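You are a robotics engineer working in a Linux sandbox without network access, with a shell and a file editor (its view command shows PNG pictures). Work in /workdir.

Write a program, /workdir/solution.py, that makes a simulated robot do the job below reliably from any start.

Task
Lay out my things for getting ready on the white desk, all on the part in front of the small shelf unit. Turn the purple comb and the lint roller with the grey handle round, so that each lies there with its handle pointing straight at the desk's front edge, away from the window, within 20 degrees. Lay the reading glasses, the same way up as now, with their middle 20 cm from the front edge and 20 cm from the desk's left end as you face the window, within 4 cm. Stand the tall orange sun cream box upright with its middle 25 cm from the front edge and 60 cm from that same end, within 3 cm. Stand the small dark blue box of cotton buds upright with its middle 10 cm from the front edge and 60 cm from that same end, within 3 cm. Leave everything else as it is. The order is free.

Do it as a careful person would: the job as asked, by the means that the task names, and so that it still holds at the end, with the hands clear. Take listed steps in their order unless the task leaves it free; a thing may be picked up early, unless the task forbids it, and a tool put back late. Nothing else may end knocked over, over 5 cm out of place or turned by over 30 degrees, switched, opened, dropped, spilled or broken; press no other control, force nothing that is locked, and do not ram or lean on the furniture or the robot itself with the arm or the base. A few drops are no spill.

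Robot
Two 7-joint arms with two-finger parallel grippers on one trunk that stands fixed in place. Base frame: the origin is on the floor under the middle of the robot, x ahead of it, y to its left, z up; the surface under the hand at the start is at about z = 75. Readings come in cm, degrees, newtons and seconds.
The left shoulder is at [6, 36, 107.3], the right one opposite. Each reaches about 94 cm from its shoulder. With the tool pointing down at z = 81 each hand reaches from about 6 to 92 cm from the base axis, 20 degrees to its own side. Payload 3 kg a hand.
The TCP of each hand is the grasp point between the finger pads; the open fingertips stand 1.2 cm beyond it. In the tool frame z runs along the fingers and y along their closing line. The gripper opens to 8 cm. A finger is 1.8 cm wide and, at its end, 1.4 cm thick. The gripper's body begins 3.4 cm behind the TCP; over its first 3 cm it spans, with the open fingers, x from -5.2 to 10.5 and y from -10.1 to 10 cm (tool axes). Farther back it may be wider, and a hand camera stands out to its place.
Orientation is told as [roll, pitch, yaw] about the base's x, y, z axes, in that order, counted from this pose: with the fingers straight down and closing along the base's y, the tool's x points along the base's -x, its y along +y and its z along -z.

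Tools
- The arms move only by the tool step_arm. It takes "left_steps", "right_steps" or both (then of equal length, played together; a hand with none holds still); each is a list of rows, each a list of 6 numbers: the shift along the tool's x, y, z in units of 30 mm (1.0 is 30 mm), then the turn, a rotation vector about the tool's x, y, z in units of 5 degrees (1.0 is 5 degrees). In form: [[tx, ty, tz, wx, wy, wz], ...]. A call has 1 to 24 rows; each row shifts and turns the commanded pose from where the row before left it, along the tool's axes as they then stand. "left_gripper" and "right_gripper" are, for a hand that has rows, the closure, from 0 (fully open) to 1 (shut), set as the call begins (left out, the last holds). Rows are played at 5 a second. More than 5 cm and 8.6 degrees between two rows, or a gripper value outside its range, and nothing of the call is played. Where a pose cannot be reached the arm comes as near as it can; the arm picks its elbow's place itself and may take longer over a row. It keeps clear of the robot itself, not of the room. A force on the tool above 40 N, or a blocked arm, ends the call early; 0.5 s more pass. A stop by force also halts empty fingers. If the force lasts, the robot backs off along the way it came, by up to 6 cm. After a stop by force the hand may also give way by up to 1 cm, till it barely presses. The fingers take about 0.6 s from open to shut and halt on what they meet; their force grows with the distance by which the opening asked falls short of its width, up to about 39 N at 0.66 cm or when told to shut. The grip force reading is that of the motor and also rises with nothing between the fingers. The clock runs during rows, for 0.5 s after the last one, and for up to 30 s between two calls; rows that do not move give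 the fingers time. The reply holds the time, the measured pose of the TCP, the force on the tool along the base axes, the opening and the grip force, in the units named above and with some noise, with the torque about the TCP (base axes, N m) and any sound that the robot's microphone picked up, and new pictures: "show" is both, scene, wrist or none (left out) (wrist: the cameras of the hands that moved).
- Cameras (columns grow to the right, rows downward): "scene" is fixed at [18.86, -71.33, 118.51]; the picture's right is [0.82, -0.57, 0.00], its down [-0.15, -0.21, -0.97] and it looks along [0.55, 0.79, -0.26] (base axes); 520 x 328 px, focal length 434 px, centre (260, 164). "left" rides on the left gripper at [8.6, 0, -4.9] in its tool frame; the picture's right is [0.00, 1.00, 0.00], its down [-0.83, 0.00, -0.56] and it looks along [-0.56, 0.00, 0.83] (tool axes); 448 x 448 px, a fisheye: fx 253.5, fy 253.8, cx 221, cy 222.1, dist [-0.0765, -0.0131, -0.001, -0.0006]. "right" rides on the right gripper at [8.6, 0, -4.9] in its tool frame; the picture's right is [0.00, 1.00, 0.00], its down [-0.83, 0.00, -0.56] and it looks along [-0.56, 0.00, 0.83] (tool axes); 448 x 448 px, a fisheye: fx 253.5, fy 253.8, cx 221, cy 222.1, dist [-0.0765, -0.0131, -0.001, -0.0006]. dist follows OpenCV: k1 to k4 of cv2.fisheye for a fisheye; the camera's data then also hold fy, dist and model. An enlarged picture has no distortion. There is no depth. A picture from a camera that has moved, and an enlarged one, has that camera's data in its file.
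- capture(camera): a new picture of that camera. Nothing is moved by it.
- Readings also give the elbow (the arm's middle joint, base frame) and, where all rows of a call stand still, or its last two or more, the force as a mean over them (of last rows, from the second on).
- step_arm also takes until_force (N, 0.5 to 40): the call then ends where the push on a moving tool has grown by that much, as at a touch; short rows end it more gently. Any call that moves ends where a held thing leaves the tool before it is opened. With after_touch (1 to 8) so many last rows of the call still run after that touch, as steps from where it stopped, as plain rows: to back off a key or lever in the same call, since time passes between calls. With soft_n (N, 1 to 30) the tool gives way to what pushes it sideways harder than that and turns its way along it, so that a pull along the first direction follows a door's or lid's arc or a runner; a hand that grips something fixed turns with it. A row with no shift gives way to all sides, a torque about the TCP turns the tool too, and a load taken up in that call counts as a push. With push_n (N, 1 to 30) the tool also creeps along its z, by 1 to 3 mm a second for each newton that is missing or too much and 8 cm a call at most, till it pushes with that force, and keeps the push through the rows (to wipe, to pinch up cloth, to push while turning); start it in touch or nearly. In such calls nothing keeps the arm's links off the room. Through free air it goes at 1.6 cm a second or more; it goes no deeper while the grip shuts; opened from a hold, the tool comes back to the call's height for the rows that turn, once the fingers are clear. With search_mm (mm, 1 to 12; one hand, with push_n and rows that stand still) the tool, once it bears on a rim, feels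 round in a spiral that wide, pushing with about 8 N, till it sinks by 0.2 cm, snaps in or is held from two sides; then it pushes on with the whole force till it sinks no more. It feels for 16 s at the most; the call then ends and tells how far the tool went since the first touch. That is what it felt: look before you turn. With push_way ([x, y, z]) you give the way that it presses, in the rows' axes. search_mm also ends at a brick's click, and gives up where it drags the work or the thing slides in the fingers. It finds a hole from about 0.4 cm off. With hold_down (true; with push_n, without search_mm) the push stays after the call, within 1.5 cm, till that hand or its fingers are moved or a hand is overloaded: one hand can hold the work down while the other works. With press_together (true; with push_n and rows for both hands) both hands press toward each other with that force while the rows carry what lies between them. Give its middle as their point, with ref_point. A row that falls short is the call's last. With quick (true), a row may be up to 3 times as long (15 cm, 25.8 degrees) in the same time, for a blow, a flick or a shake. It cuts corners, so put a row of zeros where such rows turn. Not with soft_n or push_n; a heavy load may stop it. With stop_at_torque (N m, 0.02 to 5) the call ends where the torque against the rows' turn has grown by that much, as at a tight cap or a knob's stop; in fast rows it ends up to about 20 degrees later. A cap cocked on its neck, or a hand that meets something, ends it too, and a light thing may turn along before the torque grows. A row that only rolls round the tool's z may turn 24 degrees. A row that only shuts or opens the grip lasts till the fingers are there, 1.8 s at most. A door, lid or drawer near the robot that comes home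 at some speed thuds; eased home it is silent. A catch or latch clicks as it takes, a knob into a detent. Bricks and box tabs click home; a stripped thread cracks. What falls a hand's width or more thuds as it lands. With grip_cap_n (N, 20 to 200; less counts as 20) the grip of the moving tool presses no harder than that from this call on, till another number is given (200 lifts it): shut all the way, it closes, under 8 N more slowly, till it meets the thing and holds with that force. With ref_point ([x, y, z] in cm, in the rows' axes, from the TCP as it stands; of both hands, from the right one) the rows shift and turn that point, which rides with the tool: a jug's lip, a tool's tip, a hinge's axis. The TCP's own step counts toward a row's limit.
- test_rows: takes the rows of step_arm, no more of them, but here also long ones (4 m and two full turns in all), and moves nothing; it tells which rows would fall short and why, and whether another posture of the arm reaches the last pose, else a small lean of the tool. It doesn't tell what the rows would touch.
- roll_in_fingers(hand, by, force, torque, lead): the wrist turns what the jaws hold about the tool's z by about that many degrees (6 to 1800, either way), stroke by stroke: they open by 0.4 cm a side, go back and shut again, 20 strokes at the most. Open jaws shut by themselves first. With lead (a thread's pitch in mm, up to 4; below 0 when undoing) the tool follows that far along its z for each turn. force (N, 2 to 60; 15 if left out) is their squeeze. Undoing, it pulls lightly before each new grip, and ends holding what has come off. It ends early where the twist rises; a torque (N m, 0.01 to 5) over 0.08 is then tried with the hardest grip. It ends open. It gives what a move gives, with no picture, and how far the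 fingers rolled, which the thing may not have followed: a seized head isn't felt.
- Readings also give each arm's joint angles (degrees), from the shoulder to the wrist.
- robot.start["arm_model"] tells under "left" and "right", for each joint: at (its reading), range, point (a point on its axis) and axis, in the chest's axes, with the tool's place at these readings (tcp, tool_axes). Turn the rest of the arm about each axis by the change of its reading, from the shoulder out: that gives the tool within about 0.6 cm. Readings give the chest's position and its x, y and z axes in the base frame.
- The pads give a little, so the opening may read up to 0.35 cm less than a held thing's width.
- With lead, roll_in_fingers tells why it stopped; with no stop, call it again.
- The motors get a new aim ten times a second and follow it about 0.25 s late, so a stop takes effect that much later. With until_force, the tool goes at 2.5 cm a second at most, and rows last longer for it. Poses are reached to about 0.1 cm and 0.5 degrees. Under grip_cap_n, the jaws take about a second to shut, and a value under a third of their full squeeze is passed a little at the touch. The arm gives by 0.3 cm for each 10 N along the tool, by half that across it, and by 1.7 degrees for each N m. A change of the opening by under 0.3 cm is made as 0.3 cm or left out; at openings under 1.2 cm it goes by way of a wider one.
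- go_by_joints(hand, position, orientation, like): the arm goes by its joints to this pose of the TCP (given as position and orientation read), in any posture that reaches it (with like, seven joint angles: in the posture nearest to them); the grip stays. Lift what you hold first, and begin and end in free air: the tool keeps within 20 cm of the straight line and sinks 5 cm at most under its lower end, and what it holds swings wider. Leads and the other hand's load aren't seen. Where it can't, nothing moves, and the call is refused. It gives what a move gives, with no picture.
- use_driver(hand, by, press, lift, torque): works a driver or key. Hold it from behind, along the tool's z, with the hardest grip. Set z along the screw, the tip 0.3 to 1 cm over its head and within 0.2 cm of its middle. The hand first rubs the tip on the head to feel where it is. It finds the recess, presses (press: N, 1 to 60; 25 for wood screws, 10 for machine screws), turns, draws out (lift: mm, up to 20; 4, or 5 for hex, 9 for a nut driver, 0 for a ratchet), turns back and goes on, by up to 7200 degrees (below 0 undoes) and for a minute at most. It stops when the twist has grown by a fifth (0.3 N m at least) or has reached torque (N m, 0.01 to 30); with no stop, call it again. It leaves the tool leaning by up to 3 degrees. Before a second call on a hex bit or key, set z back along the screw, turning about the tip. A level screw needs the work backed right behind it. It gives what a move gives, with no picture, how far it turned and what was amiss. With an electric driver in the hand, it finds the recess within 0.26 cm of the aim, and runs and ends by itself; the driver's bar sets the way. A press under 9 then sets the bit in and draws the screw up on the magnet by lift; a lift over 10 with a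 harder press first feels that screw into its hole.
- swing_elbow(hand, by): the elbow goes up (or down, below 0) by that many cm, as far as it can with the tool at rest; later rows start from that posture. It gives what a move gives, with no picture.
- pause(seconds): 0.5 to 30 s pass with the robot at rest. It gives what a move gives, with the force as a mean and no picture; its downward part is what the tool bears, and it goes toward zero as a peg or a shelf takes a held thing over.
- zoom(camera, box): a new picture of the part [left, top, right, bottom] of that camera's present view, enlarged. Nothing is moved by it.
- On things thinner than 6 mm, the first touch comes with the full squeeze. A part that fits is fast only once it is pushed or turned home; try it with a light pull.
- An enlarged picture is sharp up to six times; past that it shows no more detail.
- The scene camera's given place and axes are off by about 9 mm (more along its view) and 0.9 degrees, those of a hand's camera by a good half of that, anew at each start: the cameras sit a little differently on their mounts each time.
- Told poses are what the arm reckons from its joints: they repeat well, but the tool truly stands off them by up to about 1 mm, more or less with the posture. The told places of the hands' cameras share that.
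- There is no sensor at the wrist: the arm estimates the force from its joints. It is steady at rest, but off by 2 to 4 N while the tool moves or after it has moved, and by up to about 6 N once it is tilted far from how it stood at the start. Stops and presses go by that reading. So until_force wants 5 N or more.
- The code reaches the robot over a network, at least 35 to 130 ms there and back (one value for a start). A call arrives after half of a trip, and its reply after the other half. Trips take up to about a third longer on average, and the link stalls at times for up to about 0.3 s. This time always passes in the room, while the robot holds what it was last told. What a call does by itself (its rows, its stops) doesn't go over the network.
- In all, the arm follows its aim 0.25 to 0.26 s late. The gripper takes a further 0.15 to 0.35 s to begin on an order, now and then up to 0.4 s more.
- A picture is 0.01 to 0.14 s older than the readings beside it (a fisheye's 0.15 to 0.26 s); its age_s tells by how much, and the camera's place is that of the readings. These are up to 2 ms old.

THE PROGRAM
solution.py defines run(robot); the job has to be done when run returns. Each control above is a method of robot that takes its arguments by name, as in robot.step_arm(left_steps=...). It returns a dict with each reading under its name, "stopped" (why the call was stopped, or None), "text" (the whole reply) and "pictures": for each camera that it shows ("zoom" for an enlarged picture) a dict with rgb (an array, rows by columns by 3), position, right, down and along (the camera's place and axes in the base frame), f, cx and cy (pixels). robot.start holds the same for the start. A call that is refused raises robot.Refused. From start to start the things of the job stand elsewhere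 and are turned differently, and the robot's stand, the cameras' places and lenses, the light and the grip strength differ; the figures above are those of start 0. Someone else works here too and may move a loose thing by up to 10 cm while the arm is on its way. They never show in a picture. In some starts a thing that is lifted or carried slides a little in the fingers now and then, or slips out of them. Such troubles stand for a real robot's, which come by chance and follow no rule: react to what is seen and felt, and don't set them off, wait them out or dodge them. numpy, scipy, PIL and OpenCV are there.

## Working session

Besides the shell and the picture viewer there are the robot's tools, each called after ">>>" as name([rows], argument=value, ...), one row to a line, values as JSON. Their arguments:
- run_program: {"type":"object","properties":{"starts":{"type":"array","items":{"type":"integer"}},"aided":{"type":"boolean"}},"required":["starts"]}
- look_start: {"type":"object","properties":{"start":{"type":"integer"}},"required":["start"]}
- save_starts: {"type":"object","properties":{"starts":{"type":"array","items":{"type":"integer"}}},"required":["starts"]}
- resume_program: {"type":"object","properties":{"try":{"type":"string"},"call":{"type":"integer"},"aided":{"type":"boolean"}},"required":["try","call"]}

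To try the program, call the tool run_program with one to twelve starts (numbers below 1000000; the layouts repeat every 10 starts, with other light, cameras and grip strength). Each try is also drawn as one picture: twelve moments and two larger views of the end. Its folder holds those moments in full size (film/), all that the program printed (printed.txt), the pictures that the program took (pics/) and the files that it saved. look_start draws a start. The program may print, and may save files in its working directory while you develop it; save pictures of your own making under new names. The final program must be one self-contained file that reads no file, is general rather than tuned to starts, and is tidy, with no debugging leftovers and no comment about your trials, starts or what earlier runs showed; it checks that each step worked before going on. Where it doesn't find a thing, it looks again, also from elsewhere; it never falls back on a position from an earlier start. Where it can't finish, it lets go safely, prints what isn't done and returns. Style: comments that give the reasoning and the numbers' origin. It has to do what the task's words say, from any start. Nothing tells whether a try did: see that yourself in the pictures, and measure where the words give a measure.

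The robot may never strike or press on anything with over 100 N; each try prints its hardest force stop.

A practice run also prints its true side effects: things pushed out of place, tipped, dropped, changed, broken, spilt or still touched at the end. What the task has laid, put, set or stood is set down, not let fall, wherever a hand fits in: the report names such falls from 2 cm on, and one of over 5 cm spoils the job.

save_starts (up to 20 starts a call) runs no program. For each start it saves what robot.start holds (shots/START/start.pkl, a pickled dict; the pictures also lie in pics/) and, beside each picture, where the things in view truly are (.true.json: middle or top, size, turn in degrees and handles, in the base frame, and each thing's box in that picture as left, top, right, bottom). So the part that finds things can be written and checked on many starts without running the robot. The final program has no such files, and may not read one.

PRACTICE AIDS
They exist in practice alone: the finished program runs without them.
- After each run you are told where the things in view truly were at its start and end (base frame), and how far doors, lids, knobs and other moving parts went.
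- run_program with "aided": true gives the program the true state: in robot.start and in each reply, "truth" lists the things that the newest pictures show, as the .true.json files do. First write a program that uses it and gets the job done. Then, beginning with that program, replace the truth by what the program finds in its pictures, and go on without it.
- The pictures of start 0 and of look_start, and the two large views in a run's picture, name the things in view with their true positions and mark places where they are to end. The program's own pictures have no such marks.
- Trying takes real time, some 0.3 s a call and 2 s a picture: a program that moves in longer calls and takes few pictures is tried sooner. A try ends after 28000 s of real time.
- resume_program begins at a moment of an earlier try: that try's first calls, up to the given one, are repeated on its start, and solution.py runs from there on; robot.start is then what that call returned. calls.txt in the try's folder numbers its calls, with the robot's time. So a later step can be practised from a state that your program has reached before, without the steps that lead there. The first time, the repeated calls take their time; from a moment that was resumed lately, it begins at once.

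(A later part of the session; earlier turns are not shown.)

```bash
cd /workdir && ls -la src dev && cat build.sh && cat dev/hooks.py && cat src/0* src/10_geometry.py 2>/dev/null
```

```text
dev:
total 100
drwxr-xr-x  2 agent agent 4096 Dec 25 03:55 .
drwxr-xr-x 10 agent agent 4096 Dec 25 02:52 ..
-rw-r--r--  1 agent agent 4168 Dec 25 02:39 base.py
-rw-r--r--  1 agent agent 1791 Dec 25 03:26 core.py
-rw-r--r--  1 agent agent 4367 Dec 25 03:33 hooks.py
-rw-r--r--  1 agent agent  752 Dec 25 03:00 lg.py
-rw-r--r--  1 agent agent  776 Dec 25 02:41 mosaic.py
-rw-r--r--  1 agent agent  812 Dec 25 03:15 sel.py
-rw-r--r--  1 agent agent 1026 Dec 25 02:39 t1.py
-rw-r--r--  1 agent agent 2688 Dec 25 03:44 t10.py
-rw-r--r--  1 agent agent 1061 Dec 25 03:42 t11.py
-rw-r--r--  1 agent agent  341 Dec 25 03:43 t12.py
-rw-r--r--  1 agent agent 3099 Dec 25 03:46 t13.py
-rw-r--r--  1 agent agent 1222 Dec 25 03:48 t14.py
-rw-r--r--  1 agent agent 1177 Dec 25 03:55 t15.py
-rw-r--r--  1 agent agent 2319 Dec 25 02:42 t2.py
-rw-r--r--  1 agent agent 1313 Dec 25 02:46 t3.py
-rw-r--r--  1 agent agent 1366 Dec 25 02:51 t4.py
-rw-r--r--  1 agent agent  851 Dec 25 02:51 t5.py
-rw-r--r--  1 agent agent 2210 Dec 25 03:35 t6.py
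-rw-r--r--  1 agent agent  793 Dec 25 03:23 t7.py
-rw-r--r--  1 agent agent 1212 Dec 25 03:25 t8.py
-rw-r--r--  1 agent agent  300 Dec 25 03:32 t9.py

src:
total 116
drwxr-xr-x  2 agent agent  4096 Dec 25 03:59 .
drwxr-xr-x 10 agent agent  4096 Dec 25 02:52 ..
-rw-r--r--  1 agent agent  3997 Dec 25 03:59 10_geometry.py
-rw-r--r--  1 agent agent 11014 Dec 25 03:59 20_arm.py
-rw-r--r--  1 agent agent  8874 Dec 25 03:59 30_room.py
-rw-r--r--  1 agent agent  5636 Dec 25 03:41 40_view.py
-rw-r--r--  1 agent agent  7889 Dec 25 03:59 50_vision.py
-rw-r--r--  1 agent agent  6311 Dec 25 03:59 55_shapes.py
-rw-r--r--  1 agent agent 21063 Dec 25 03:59 60_things.py
-rw-r--r--  1 agent agent  9272 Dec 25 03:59 70_plan.py
-rw-r--r--  1 agent agent  7319 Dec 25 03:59 75_eyes.py
-rw-r--r--  1 agent agent  9273 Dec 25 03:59 80_job.py
#!/bin/bash
# build.sh final | dev | truth
cd /workdir
cat src/[0-9]*.py > solution.py
if [ "$1" != final ]; then
  echo "USE_TRUTH = $([ "$1" = truth ] && echo True || echo False)" >> solution.py
  cat dev/hooks.py >> solution.py
fi
python3 -m py_compile solution.py && wc -l solution.py


# ======================= development hooks =======================
import pickle as _pickle, inspect as _inspect, time as _time
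_LOG = []
_TRUTH = {}
_NAMES = {'blue box of cotton buds': 'blue cotton bud box'}
_MAIN = ['lint roller', 'purple comb', 'reading glasses', 'blue cotton bud box', 'orange sun cream box']
_JOB = []
_HELD = [None]
def _note_truth(reply):
    for t in reply.get('truth') or []:
        if not any(w in t['name'] for w in ('roller', 'comb', 'glasses', 'sun cream', 'bud box', 'chest', 'compact', 'tray', 'dark nail', 'pin case', 'hair clip', 'desk top', 'lotion bottle', 'pouch')) or 'jaw' in t['name']: continue
        key = t['name'] + (' %d' % round(_JOB[0].desk.measures(np.array(t['centre']))[1] / 5) if 'clip' in t['name'] and _JOB and _JOB[0].desk else '')
        old = _TRUTH.get(key)
        if old and 'centre' in t and 'yaw' in t:
            d = np.linalg.norm(np.array(old['centre']) - t['centre'])
            holder = next((a for a in _JOB[0].arms if len(a.load)), None) if _JOB else None
            if holder is not None and t['name'] in _MAIN and t['name'] == _HELD[0] and np.linalg.norm(holder.tool[:3, 3] - t['centre']) < 9:
                rel = place(inverse(holder.tool), t['centre']); was = _TRUTH.get('rel ' + key)
                if was is None or np.linalg.norm(was[0] - rel) > 0.3 or abs(was[1] - t.get('tilt', 0)) > 1.5:
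                    print('   [held]', key, np.round(rel, 2), 'tilt', t.get('tilt'), 'opening', holder.opening, 't', reply.get('time_s'))
                    _TRUTH['rel ' + key] = (rel, t.get('tilt', 0))
            elif d > 0.15 or abs(wrap(old['yaw'] - t['yaw'])) > 1.5 or abs(old.get('tilt', 0) - t.get('tilt', 0)) > 1.5:
                m = _JOB[0].desk.measures(np.array(t['centre'])) if _JOB and _JOB[0].desk else t['centre']
                print('   [truth]', key, np.round(m, 1), 'yaw', t['yaw'], 'tilt', t.get('tilt'), 'moved %.1f' % d, 't', reply.get('time_s'))
        _TRUTH[key] = t
_call = Link.call
def _logged(self, name, **kw):
    reply = _call(self, name, **kw)
    _HELD[0] = next((f.frame.f_locals['thing'].name for f in _inspect.stack(0)[1:9] if 'thing' in f.frame.f_locals), None); _HELD[0] = _NAMES.get(_HELD[0], _HELD[0])
    if reply.get('stopped') and not ('as was asked' in reply['stopped'] and kw.get('until_force') == TOUCH and len(kw.get('left_steps') or kw.get('right_steps')) > 8): print('   [stop]', name, reply['stopped'].replace('the force on the tool changed by as much as was asked', 'touch').split('; the commanded')[0])
    _note_truth(reply)
    for cam, pic in (reply.get('pictures') or {}).items():
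        stack = [f.function for f in _inspect.stack()[1:7]]
        thing = next((f.frame.f_locals['thing'].name for f in _inspect.stack()[1:7] if 'thing' in f.frame.f_locals), None)
        p = dict(pic); p['rgb'] = cv2.imencode('.png', pic['rgb'])[1].tobytes()
        side = kw.get('camera')
        arm = next((a for a in _JOB[0].arms if a.side == side), None) if _JOB else None
        _LOG.append(dict(pic=p, side=side, stack=stack, thing=thing, truth=reply.get('truth'), error=None if arm is None else arm.camera_shift,
                         state={k: v for k, v in self.readings.items() if k not in ('pictures', 'text', 'truth', 'arm_model')}))
    return reply
Link.call = _logged
def _true_pose(name):
    t = _TRUTH.get(_NAMES.get(name, name))
    return None if t is None else pose(t['centre'], turn(Z, t['yaw'] + 180 * (name == 'lint roller')))
def _true_desk(job):
    t = _TRUTH['window desk top']; a = t['yaw'] + 90
    return Desk(np.array(t['top']) - turn(Z, a) @ [16.7, -39, 0], a)
if USE_TRUTH:
    find_desk = _true_desk
    for _c in (Roller, Comb, Glasses, Box, WideBox, TallBox):
        _c.find = lambda self, views, near=None: _true_pose(self.name)
def run(robot):
    np.set_printoptions(precision=2, suppress=True, linewidth=200)
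    if 'left' not in (robot.start.get('pictures') or {}) or 'right' not in robot.start['pictures']:
        robot.start['pictures'] = {side: robot.capture(camera=side)['pictures'][side] for side in ('left', 'right')}
    job = Job(robot); _JOB.append(job)
    _note_truth(robot.start)
    try:
        job.run()
    finally:
        start = dict(robot.start)
        _pickle.dump(dict(start=start, log=_LOG), open('log.pkl', 'wb'))
        print('cpu %.0f s' % _time.process_time())
import copy
import itertools
import warnings
from dataclasses import dataclass

import cv2
import numpy as np
from scipy import ndimage
from scipy.spatial.transform import Rotation

# ----------------------------------------------------------------------------
# Geometry.  Lengths are cm, angles degrees (joints: radians); a pose is a 4 x 4
# matrix in the base frame.
# ----------------------------------------------------------------------------

X, Y, Z = np.eye(3)
TOOL_DOWN = np.diag([-1.0, 1.0, -1.0])  # the tool's axes at orientation [0, 0, 0]


class Setback(Exception):
    """A step did not work out; the caller looks again and tries anew."""


class NoWay(Setback):
    """A step cannot be made as things stand; nothing has been touched."""


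def unit(vector):
    vector = np.asarray(vector, float)
    return vector / (np.linalg.norm(vector, axis=-1, keepdims=True) + 1e-12)


def wrap(angle):
    return (angle + 180.0) % 360.0 - 180.0


def turn(axis, angle):
    return Rotation.from_rotvec(np.asarray(axis, float) * angle, degrees=True).as_matrix()


def pose(position=(0, 0, 0), axes=np.eye(3)):
    matrix = np.eye(4)
    matrix[:3, :3], matrix[:3, 3] = axes, position
    return matrix


def inverse(matrix):
    return pose(-matrix[:3, :3].T @ matrix[:3, 3], matrix[:3, :3].T)


def place(matrix, points):
    """Points of a frame, told in the frame that it stands in."""
    return np.asarray(points, float) @ matrix[:3, :3].T + matrix[:3, 3]


def shifted(matrix, shift):
    return pose(matrix[:3, 3] + shift, matrix[:3, :3])


def heading(vector):
    return np.degrees(np.arctan2(vector[1], vector[0]))


def apart(first, second):
    """The distance and the angle between two poses."""
    angle = Rotation.from_matrix(first[:3, :3].T @ second[:3, :3]).magnitude()
    return np.linalg.norm(first[:3, 3] - second[:3, 3]), np.degrees(angle)


def between(first, second, length, angle):
    """Poses on the straight way to `second`, at most `length` and `angle` apart."""
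    distance, swing = apart(first, second)
    count = max(1, int(np.ceil(max(distance / length, swing / angle) - 1e-6)))
    axis = Rotation.from_matrix(first[:3, :3].T @ second[:3, :3]).as_rotvec(degrees=True)
    return [pose(first[:3, 3] + part * (second[:3, 3] - first[:3, 3]), first[:3, :3] @ turn(axis, part))
            for part in np.arange(1, count + 1) / count]


def tool_axes(azimuth, tilt, camera_on_top):
    """Fingers raised by `tilt` from straight down toward `azimuth`, closing level."""
    return turn(Z, azimuth) @ turn(Y, -tilt) @ TOOL_DOWN @ turn(Z, 180 * camera_on_top)


def grid(xs, ys, zs):
    return np.array(list(itertools.product(xs, ys, zs)), float)


def corners(size):
    return grid((-0.5, 0.5), (-0.5, 0.5), (-0.5, 0.5)) * size


def clearance(balls, blocks):
    """The smallest gap between balls (..., n, 4: middle and radius) and blocks (pose, size)."""
    gap = np.full(balls.shape[:-2], 99.0)
    for where, size in blocks:
        outside = np.abs((balls[..., :3] - where[:3, 3]) @ where[:3, :3]) - np.asarray(size) / 2
        distance = np.linalg.norm(np.maximum(outside, 0), axis=-1) + np.minimum(outside.max(-1), 0)
        gap = np.minimum(gap, (distance - balls[..., 3]).min(-1))
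    return gap


def ball_gaps(first, second):
    """The smallest gap between two sets of balls, for stacks (n, balls, 4) of them."""
    distance = np.linalg.norm(first[:, :, None, :3] - second[:, None, :, :3], axis=-1)
    return (distance - first[:, :, None, 3] - second[:, None, :, 3]).min((1, 2))


def balls_at(points, radius):
    points = np.atleast_2d(np.asarray(points, float))
    return np.column_stack([points, np.full(len(points), radius)])


def place_balls(matrix, balls):
    """Balls of a frame (or of a stack of frames), told in the base frame."""
    middles = balls[:, :3] @ np.swapaxes(matrix[..., :3, :3], -1, -2) + matrix[..., None, :3, 3]
    return np.concatenate([middles, np.broadcast_to(balls[:, 3:], middles.shape[:-1] + (1,))], -1)
```

```bash
cd /workdir && cat src/20_arm.py src/30_room.py
```

```text
# ----------------------------------------------------------------------------
# The arms: kinematics, a rough shape for keeping clear of things, and moves.
# ----------------------------------------------------------------------------

FULL_OPENING = 8.0
FINGERTIP = 1.2      # the fingertips stand this far beyond the TCP
FINGER_WIDTH = 1.8
CAMERA_MOUNT = pose((8.6, 0, -4.9), np.column_stack([Y, unit((-0.827, 0, -0.562)), unit((-0.562, 0, 0.827))]))
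ELBOW_RANGE = np.radians((28, 160))  # from the arm at its longest to the hand close to the shoulder

# The hand in the tool frame.  The spans are the data sheet's; the thickness of
# the body (4.4 cm) and its add-ons were measured in pictures of the hand.
HAND = np.vstack([
    balls_at(grid((-2.2, 2.2), np.linspace(-10.1, 10.1, 11), (-3.4,)), 0.0),  # edges of the body's face
    balls_at(grid((0,), np.linspace(-8, 8, 5), (-5.7,)), 2.3),
    balls_at(grid((0,), np.linspace(-7.5, 7.5, 5), (-9.0,)), 3.0),
    balls_at(grid((-5.2,), (-1.7, 1.7), (-5.0, -9.0)), 0.0),                  # box opposite the camera
    balls_at((9.2, 0, -5.9), 1.8), balls_at((5.0, 0, -8.0), 1.2),             # camera and its stalk
    balls_at(grid((0,), (0,), (-13, -18, -23)), 4.8),                         # last link
    balls_at(grid((-5.0,), (-5.0, 5.0), (-13.0,)), 2.5),                      # its button housing
])


def hand_balls(opening):
    """The hand with its fingers, which thicken from 1.4 cm at the tip toward the body."""
    side = opening / 2
    edges = (-FINGER_WIDTH / 2, FINGER_WIDTH / 2)
    tips = grid(edges, (-side - 1.4, -side, side, side + 1.4), (FINGERTIP,))
    roots = grid((0,), (-side - 1.4, side + 1.4), (-0.6, -2.4))
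    return np.vstack([HAND, balls_at(tips, 0.0), balls_at(roots, 1.0)])


class Arm:
    """One arm.  `link` is the robot together with its latest readings."""

    def __init__(self, link, side):
        self.link, self.side = link, side
        start = link.robot.start
        model = start["arm_model"][side]
        chest = pose(start["chest position"], np.array(start["chest axes"]).T)
        self.zero = np.radians(model["at"])
        self.low, self.high = np.radians(model["range"]).T
        self.low[3], self.high[3] = ELBOW_RANGE
        self.pivots = place(chest, model["point"])
        self.axes = unit(np.array(model["axis"]) @ chest[:3, :3].T)
        self.cross = np.array([np.cross(np.eye(3), axis) for axis in self.axes])
        tool = chest @ pose(model["tcp"], np.array(model["tool_axes"]).T)
        self.tool_at_zero = pose(tool[:3, 3], Rotation.from_matrix(tool[:3, :3]).as_matrix())
        self.shoulder = self.pivots[1]
        self.load = np.zeros((0, 4))   # balls round a held thing, in the tool frame
        self.held = None               # the tool in that thing's frame
        self.camera_shift = None       # from the camera's told place to its true one, once measured

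    # Readings

    def reading(self, name):
        return self.link.readings[f"{self.side}_{name}"]

    @property
    def tool(self):
        axes = Rotation.from_euler("xyz", self.reading("orientation"), degrees=True).as_matrix()
        return pose(self.reading("position"), axes @ TOOL_DOWN)

    @property
    def joints(self):
        return np.radians(self.reading("joint angles"))

    @property
    def opening(self):
        return self.reading("grip_width")

    # Kinematics, on stacks of postures

    def forward(self, joints):
        """Tool poses, and each joint's pivot and axis."""
        change = np.atleast_2d(joints) - self.zero
        count = len(change)
        spin, shift = np.tile(np.eye(3), (count, 1, 1)), np.zeros((count, 3))
        pivots, axes = np.empty((count, 7, 3)), np.empty((count, 7, 3))
        for i, cross in enumerate(self.cross):
            pivots[:, i], axes[:, i] = spin @ self.pivots[i] + shift, spin @ self.axes[i]
            angle = change[:, i, None, None]
            spin = spin @ (np.eye(3) + np.sin(angle) * cross + (1 - np.cos(angle)) * (cross @ cross))
            shift = pivots[:, i] - spin @ self.pivots[i]
        moved = np.tile(np.eye(4), (count, 1, 1))
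        moved[:, :3, :3], moved[:, :3, 3] = spin, shift
        return moved @ self.tool_at_zero, pivots, axes

    def solve(self, target, joints, rounds=8, relax=0):
        """Postures near `joints` that reach the target, and which of them do.

        In the first `relax` rounds the spare freedom moves joints off their limits.
        """
        joints = np.array(np.atleast_2d(joints), float)
        for step in range(rounds + 1):
            tools, pivots, axes = self.forward(joints)
            twist = Rotation.from_matrix(target[:3, :3] @ np.swapaxes(tools[:, :3, :3], 1, 2)).as_rotvec()
            error = np.hstack([target[:3, 3] - tools[:, :3, 3], 30 * twist])  # a radian counts as 30 cm
            size = np.linalg.norm(error, axis=1)
            if step == rounds or (step >= relax and size.max() < 0.01):
                return joints, size < 0.05
            rates = np.concatenate([np.cross(axes, tools[:, None, :3, 3] - pivots), 30 * axes], 2)
            jacobian = np.swapaxes(rates, 1, 2)
            solver = rates @ np.linalg.inv(jacobian @ rates + (0.1 + size)[:, None, None] * np.eye(6))
            ease = np.zeros_like(joints)
            if step < relax:
                ease = 0.15 * (np.exp((self.low - joints) / 0.4) - np.exp((joints - self.high) / 0.4))
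            change = ease + (solver @ (error[..., None] - jacobian @ ease[..., None]))[..., 0]
            change *= np.minimum(1, 0.35 / (np.abs(change).max(1, keepdims=True) + 1e-9))
            joints = np.clip(joints + change, self.low, self.high)

    def within_reach(self, target):
        # 20.7 cm from the TCP back to the wrist; 81 cm for upper arm, forearm and the wrist's offset.
        return bool(np.linalg.norm(place(target, (0, 0, -20.7)) - self.shoulder) < 81)

    def postures(self, target, count=40):
        """Distinct postures that reach the target, with the upper arm leaning forward or upright."""
        if not self.within_reach(target):
            return np.zeros((0, 7))
        rng = np.random.default_rng(1)
        seeds = rng.uniform(np.radians([-50, -40, -90, 50, -140, 10, -190]),
                            np.radians([70, 70, 90, 140, 140, 130, 100]), (count, 7))
        joints, reached = self.solve(target, np.vstack([self.joints, seeds]), rounds=40, relax=22)
        kept = []
        for posture in joints[reached & (np.abs(joints[:, 0]) < np.radians(100))]:
            if all(np.abs(posture - other).max() > 0.25 for other in kept):
                kept.append(posture)
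        return np.array(kept).reshape(-1, 7)

    def follow(self, joints, targets, relax=0):
        """Carry each posture along the targets: (postures, targets, 7), and which ones get through."""
        way, through = [], np.ones(len(joints), bool)
        for target in targets:
            moved, reached = self.solve(target, joints, rounds=relax + 7, relax=relax)
            through &= reached & (np.abs(moved - joints).max(1) < 0.6)
            joints = moved
            way.append(joints)
        return np.stack(way, 1), through

    def spare(self, joints):
        """Degrees left to the nearest joint limit."""
        return np.degrees(np.minimum(joints - self.low, self.high - joints).min(-1))

    def shape(self, joints):
        """Balls round the upper arm, round the forearm and round the hand with its load."""
        tools, pivots, axes = self.forward(joints)
        shoulder, elbow, wrist = pivots[:, 1], pivots[:, 3], pivots[:, 4]

        def chain(points, radius):
            return np.concatenate([np.stack(points, 1), np.full((len(tools), len(points), 1), radius)], 2)

        upper = chain([shoulder + part * (elbow - shoulder) for part in (0.35, 0.7, 1.0)], 8.5)
        fore = chain([elbow + part * (wrist - elbow) for part in (0.3, 0.55, 0.8)]
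                     + [wrist + 4 * axes[:, 5], wrist - 4 * axes[:, 5]], 6.5)
        return upper, fore, place_balls(tools, np.vstack([hand_balls(self.opening), self.load]))

    # Moves

    def play(self, rows, **options):
        reply = None
        for first in range(0, len(rows), 24):
            reply = self.link.call("step_arm", **{f"{self.side}_steps": rows[first:first + 24]}, **options)
            if reply["stopped"]:
                break
        return reply["stopped"]

    def line(self, target, step=2.0, **options):
        """Go straight to a pose by `step` cm a row; gives the reason for a stop, or None."""
        way = [self.tool] + between(self.tool, target, step, 6.0)
        rows = []
        for before, after in zip(way, way[1:]):
            change = inverse(before) @ after
            twist = Rotation.from_matrix(change[:3, :3]).as_rotvec(degrees=True)
            rows.append([*(change[:3, 3] / 3).tolist(), *(twist / 5).tolist()])  # units of 3 cm and 5 degrees
        return self.play(rows, **options)

    def reach(self, target, step=2.0, **options):
        """Like line, for moves that have to arrive."""
        stopped = self.line(target, step, **options)
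        distance, angle = apart(self.tool, target)
        if stopped or distance > 0.6 or angle > 2.5:
            raise Setback(f"the {self.side} hand fell short by {distance:.1f} cm ({stopped or 'no stop'})")

    def fingers(self, opening, force=200):
        closure = float(np.clip(1 - opening / FULL_OPENING, 0, 1))
        self.play([[0.0] * 6], **{f"{self.side}_gripper": closure}, grip_cap_n=force)

    def let_go(self, opening):
        self.fingers(opening)
        self.load, self.held = np.zeros((0, 4)), None

    def hop(self, joints, splits=2):
        """Go to a posture by the joints; a hop that the robot refuses is made in halves."""
        target = self.forward(joints)[0][0]
        with warnings.catch_warnings():
            warnings.simplefilter("ignore")  # level fingers make the three angles ambiguous, not wrong
            angles = Rotation.from_matrix(target[:3, :3] @ TOOL_DOWN).as_euler("xyz", degrees=True)
        try:
            reply = self.link.call("go_by_joints", hand=self.side, position=target[:3, 3].tolist(),
                                   orientation=angles.tolist(), like=np.degrees(joints).tolist())
        except self.link.robot.Refused as refusal:
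            if not splits:
                raise NoWay(f"the {self.side} arm refuses a move: {refusal}")
            self.hop((self.joints + joints) / 2, splits - 1)
            self.hop(joints, splits - 1)
            return
        if reply["stopped"]:
            raise Setback(f"the {self.side} arm was stopped: {reply['stopped']}")


class Link:
    """The robot, with the readings of its latest reply."""

    def __init__(self, robot):
        self.robot, self.readings = robot, robot.start

    def call(self, name, **arguments):
        reply = getattr(self.robot, name)(**arguments)
        if "left_position" in reply:
            self.readings = reply
        return reply


# ----------------------------------------------------------------------------
# The desk and the room round it.  Desk measures: u from the front edge toward
# the window, v from the left end toward the right.
# ----------------------------------------------------------------------------

DESK_Z = 75.0
DESK_WIDTH = 78.5   # of the front edge, up to the side table; the shelf unit is as wide
SIDE_TABLE = 27.0   # how far the side table juts out beyond that edge
SHELF_FRONT = 31.0  # the shelf unit and what stands on it begin here

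# The furniture as blocks (u, v and z spans), triangulated from pictures and rounded outward.
DESK_TOP = [((0, 52), (0, 220), (0, DESK_Z)), ((-SIDE_TABLE, 0), (DESK_WIDTH, 220), (0, DESK_Z))]
SHELF_UNIT = [
    ((SHELF_FRONT + 2, 52), (0, DESK_WIDTH + 1), (DESK_Z, 90)),  # lower level
    ((SHELF_FRONT, 52), (0, DESK_WIDTH + 1), (89, 95)),          # board and tray
    ((SHELF_FRONT - 0.5, 52), (24, 36), (89, 102.5)),            # chest of drawers
    ((34, 52), (0, 23), (95, 105)), ((34, 52), (55, DESK_WIDTH + 1), (95, 105)),  # walls of the bays
    ((35, 52), (36, 55), (95, 100.5)), ((41, 52), (23, 55), (95, 106.5)),         # small things, back row
    ((34, 46), (0, 13), (105, 110)), ((42, 52), (34, 42), (106, 109.5)),          # pens, lotion bottle
]
SURROUNDINGS = [
    ((50, 90), (-60, 220), (0, 250)),      # window
    ((20, 90), (-120, -20), (0, 250)), ((34, 90), (-20, -1), (0, 250)),  # wall left of the desk
    ((15, 52), (95, 220), (DESK_Z, 115)),  # things on the side table
]


class Desk:
    """The desk's front left corner and the direction of the window, in the base frame."""

    def __init__(self, corner, azimuth):
        self.azimuth = azimuth
        self.frame = pose((corner[0], corner[1], 0), turn(Z, azimuth))
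        self.inward, self.rightward = self.frame[:3, 0], -self.frame[:3, 1]

    def at(self, u, v, z=DESK_Z):
        return place(self.frame, np.stack(np.broadcast_arrays(u, np.negative(v), z), -1))

    def measures(self, points):
        """(u, v, z) of base frame points."""
        return place(inverse(self.frame), points) * (1, -1, 1)

    def blocks(self, spans):
        return [(pose(self.at(*np.mean(span, 1)), self.frame[:3, :3]), np.ptp(span, axis=1)) for span in spans]


# The robot's own stand and the columns under its shoulders (base frame).
OWN_STAND = [(pose((0, 0, 37)), (36, 110, 76)), (pose((6, 36, 95)), (20, 20, 42)), (pose((6, -36, 95)), (20, 20, 42))]


class Mover:
    """Moves the arms through free air, clear of the furniture, the things and each other."""

    SAFE_GAP = 2.5

    def __init__(self, arms):
        self.arms, self.desk, self.things = arms, None, []

    def other(self, arm):
        return next(each for each in self.arms if each is not arm)

    def obstacles(self, but=None):
        if self.desk is None:  # nothing is known yet: keep above the height of any furniture
            return [(pose((120, 0, 55)), (190, 400, 110))]
        spans = DESK_TOP + SURROUNDINGS + SHELF_UNIT
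        return self.desk.blocks(spans) + [block for thing in self.things if thing is not but
                                          for block in thing.blocks()]

    def gaps(self, arm, joints, but=None, hand=True, other_arm=True):
        """The arm's smallest gap to anything, for each posture."""
        upper, fore, tool = arm.shape(joints)
        outer = np.concatenate([fore, tool], 1)
        gap = np.minimum(clearance(np.concatenate([upper, outer if hand else fore], 1), self.obstacles(but)),
                         clearance(outer, OWN_STAND))
        pairs = [(tool, upper)]
        if other_arm:
            partner = self.other(arm)
            theirs = np.concatenate(partner.shape(partner.joints), 1)
            theirs = theirs[:, theirs[0, :, 3] > 1.5] + (0, 0, 0, 3)  # the large balls, grown to cover the rest
            pairs.append((np.concatenate([upper, outer], 1), theirs))
        for first, second in pairs:
            gap = np.minimum(gap, ball_gaps(first, second))
        return gap

    def hides(self, arm, camera, target):
        """Whether the arm is between a camera and what lies round its target."""
        sight = np.linspace((*camera, 3), (*target, 0.4 * np.linalg.norm(target - camera)), 6)
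        return ball_gaps(np.concatenate(arm.shape(arm.joints), 1), sight[None])[0] < 0

    def shortened(self, arm, way, but):
        """As few of a way's postures as keep the hand within 1.5 cm of it, and no nearer to anything."""
        way, kept, first = np.array([arm.joints, *way]), [], 0
        points = arm.forward(way)[0][:, :3, 3]
        need = min(1.5, self.gaps(arm, way, but, other_arm=False).min()) - 0.3
        for last in range(2, len(way) + 1):
            if last < len(way):
                short = np.linspace(way[first], way[last], 3 * (last - first) + 1)
                passed = arm.forward(short)[0][:, :3, 3]
                off = np.linalg.norm(points[first:last, None] - passed, axis=-1).min(1).max()
                if (off < 1.5 and np.abs(way[last] - way[first]).max() < np.radians(70)
                        and self.gaps(arm, short, but, other_arm=False).min() > need):
                    continue
            first = last - 1
            kept.append(way[first])
        return kept

    def route(self, arm, goal):
        """A free way in joint space: straight, or by way of one or two postures tried at random."""
        start = arm.joints
        need = min(self.SAFE_GAP, self.gaps(arm, np.array([start, goal])).min() - 0.3)

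        def free(first, second):
            count = 2 + int(np.abs(second - first).max() / 0.05)
            way = np.linspace(first, second, count)
            return all(self.gaps(arm, part).min() >= need for part in (way[2::5], way) if len(part))

        if free(start, goal):
            return [goal]
        rng = np.random.default_rng(2)
        from_start, to_goal = [], []
        for spread in (0.2, 0.35, 0.5, 0.7, 0.9):
            vias = start + rng.uniform(0, 1, (60, 1)) * (goal - start) + rng.normal(0, spread, (60, 7))
            vias = vias[arm.spare(vias) > 8]
            vias = vias[self.gaps(arm, vias) > need + 2]
            for via in sorted(vias, key=lambda via: np.linalg.norm(via - start) + np.linalg.norm(via - goal))[:20]:
                first, second = free(start, via), free(via, goal)
                if first and second:
                    return [via, goal]
                from_start += [via] * first
                to_goal += [via] * second
            for first, second in itertools.product(from_start[-5:], to_goal[-5:]):
                if free(first, second):
                    return [first, second, goal]
        return None

    def travel(self, arm, goal):
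        """Take the arm to a posture; the other arm withdraws first if it is in the way."""
        busy = bool(len(self.other(arm).load))
        way = self.route(arm, goal) if busy or self.gaps(arm, goal, hand=False)[0] > 0 else None
        if way is None and not busy:
            self.park(self.other(arm))
            way = self.route(arm, goal)
        if way is None:
            raise NoWay(f"no free way for the {arm.side} arm")
        self.go_along(arm, way)

    @staticmethod
    def go_along(arm, way):
        for posture in way:
            # In hops of up to 70 degrees the robot's own way stays on the one that was checked.
            count = int(np.ceil(np.abs(posture - arm.joints).max() / np.radians(70) - 0.02))
            for part in np.linspace(arm.joints, posture, count + 1)[1:]:
                arm.hop(part)

    def park(self, arm):
        """Fold the arm back on its own side, the hand above all that stands on the desk."""
        outward = np.sign(arm.shoulder[1])
        target = pose(arm.shoulder + (32, 8 * outward, 16), TOOL_DOWN)
        if apart(arm.tool, target)[0] < 2:
            return
        goal = arm.solve(target, np.radians([-10, -45, 0, 135, 0, 90, -10]), rounds=30)[0][0]
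        way = self.route(arm, goal)
        if way is None:
            raise NoWay(f"no free way back for the {arm.side} arm")
        self.go_along(arm, way)

    def take_up(self, options):
        """Bring a hand to the first of the (arm, tool pose) options that it reaches freely."""
        for arm, target in options:
            if clearance(place_balls(target, hand_balls(arm.opening)), self.obstacles()) < self.SAFE_GAP:
                continue
            joints = arm.postures(target, 16)
            if len(joints):
                joints = joints[(arm.spare(joints) > 6) & (self.gaps(arm, joints, other_arm=False) > 2)]
            if len(joints):
                try:
                    self.travel(arm, min(joints, key=lambda posture: np.linalg.norm(posture - arm.joints)))
                    return arm
                except NoWay:
                    pass
        return None
```

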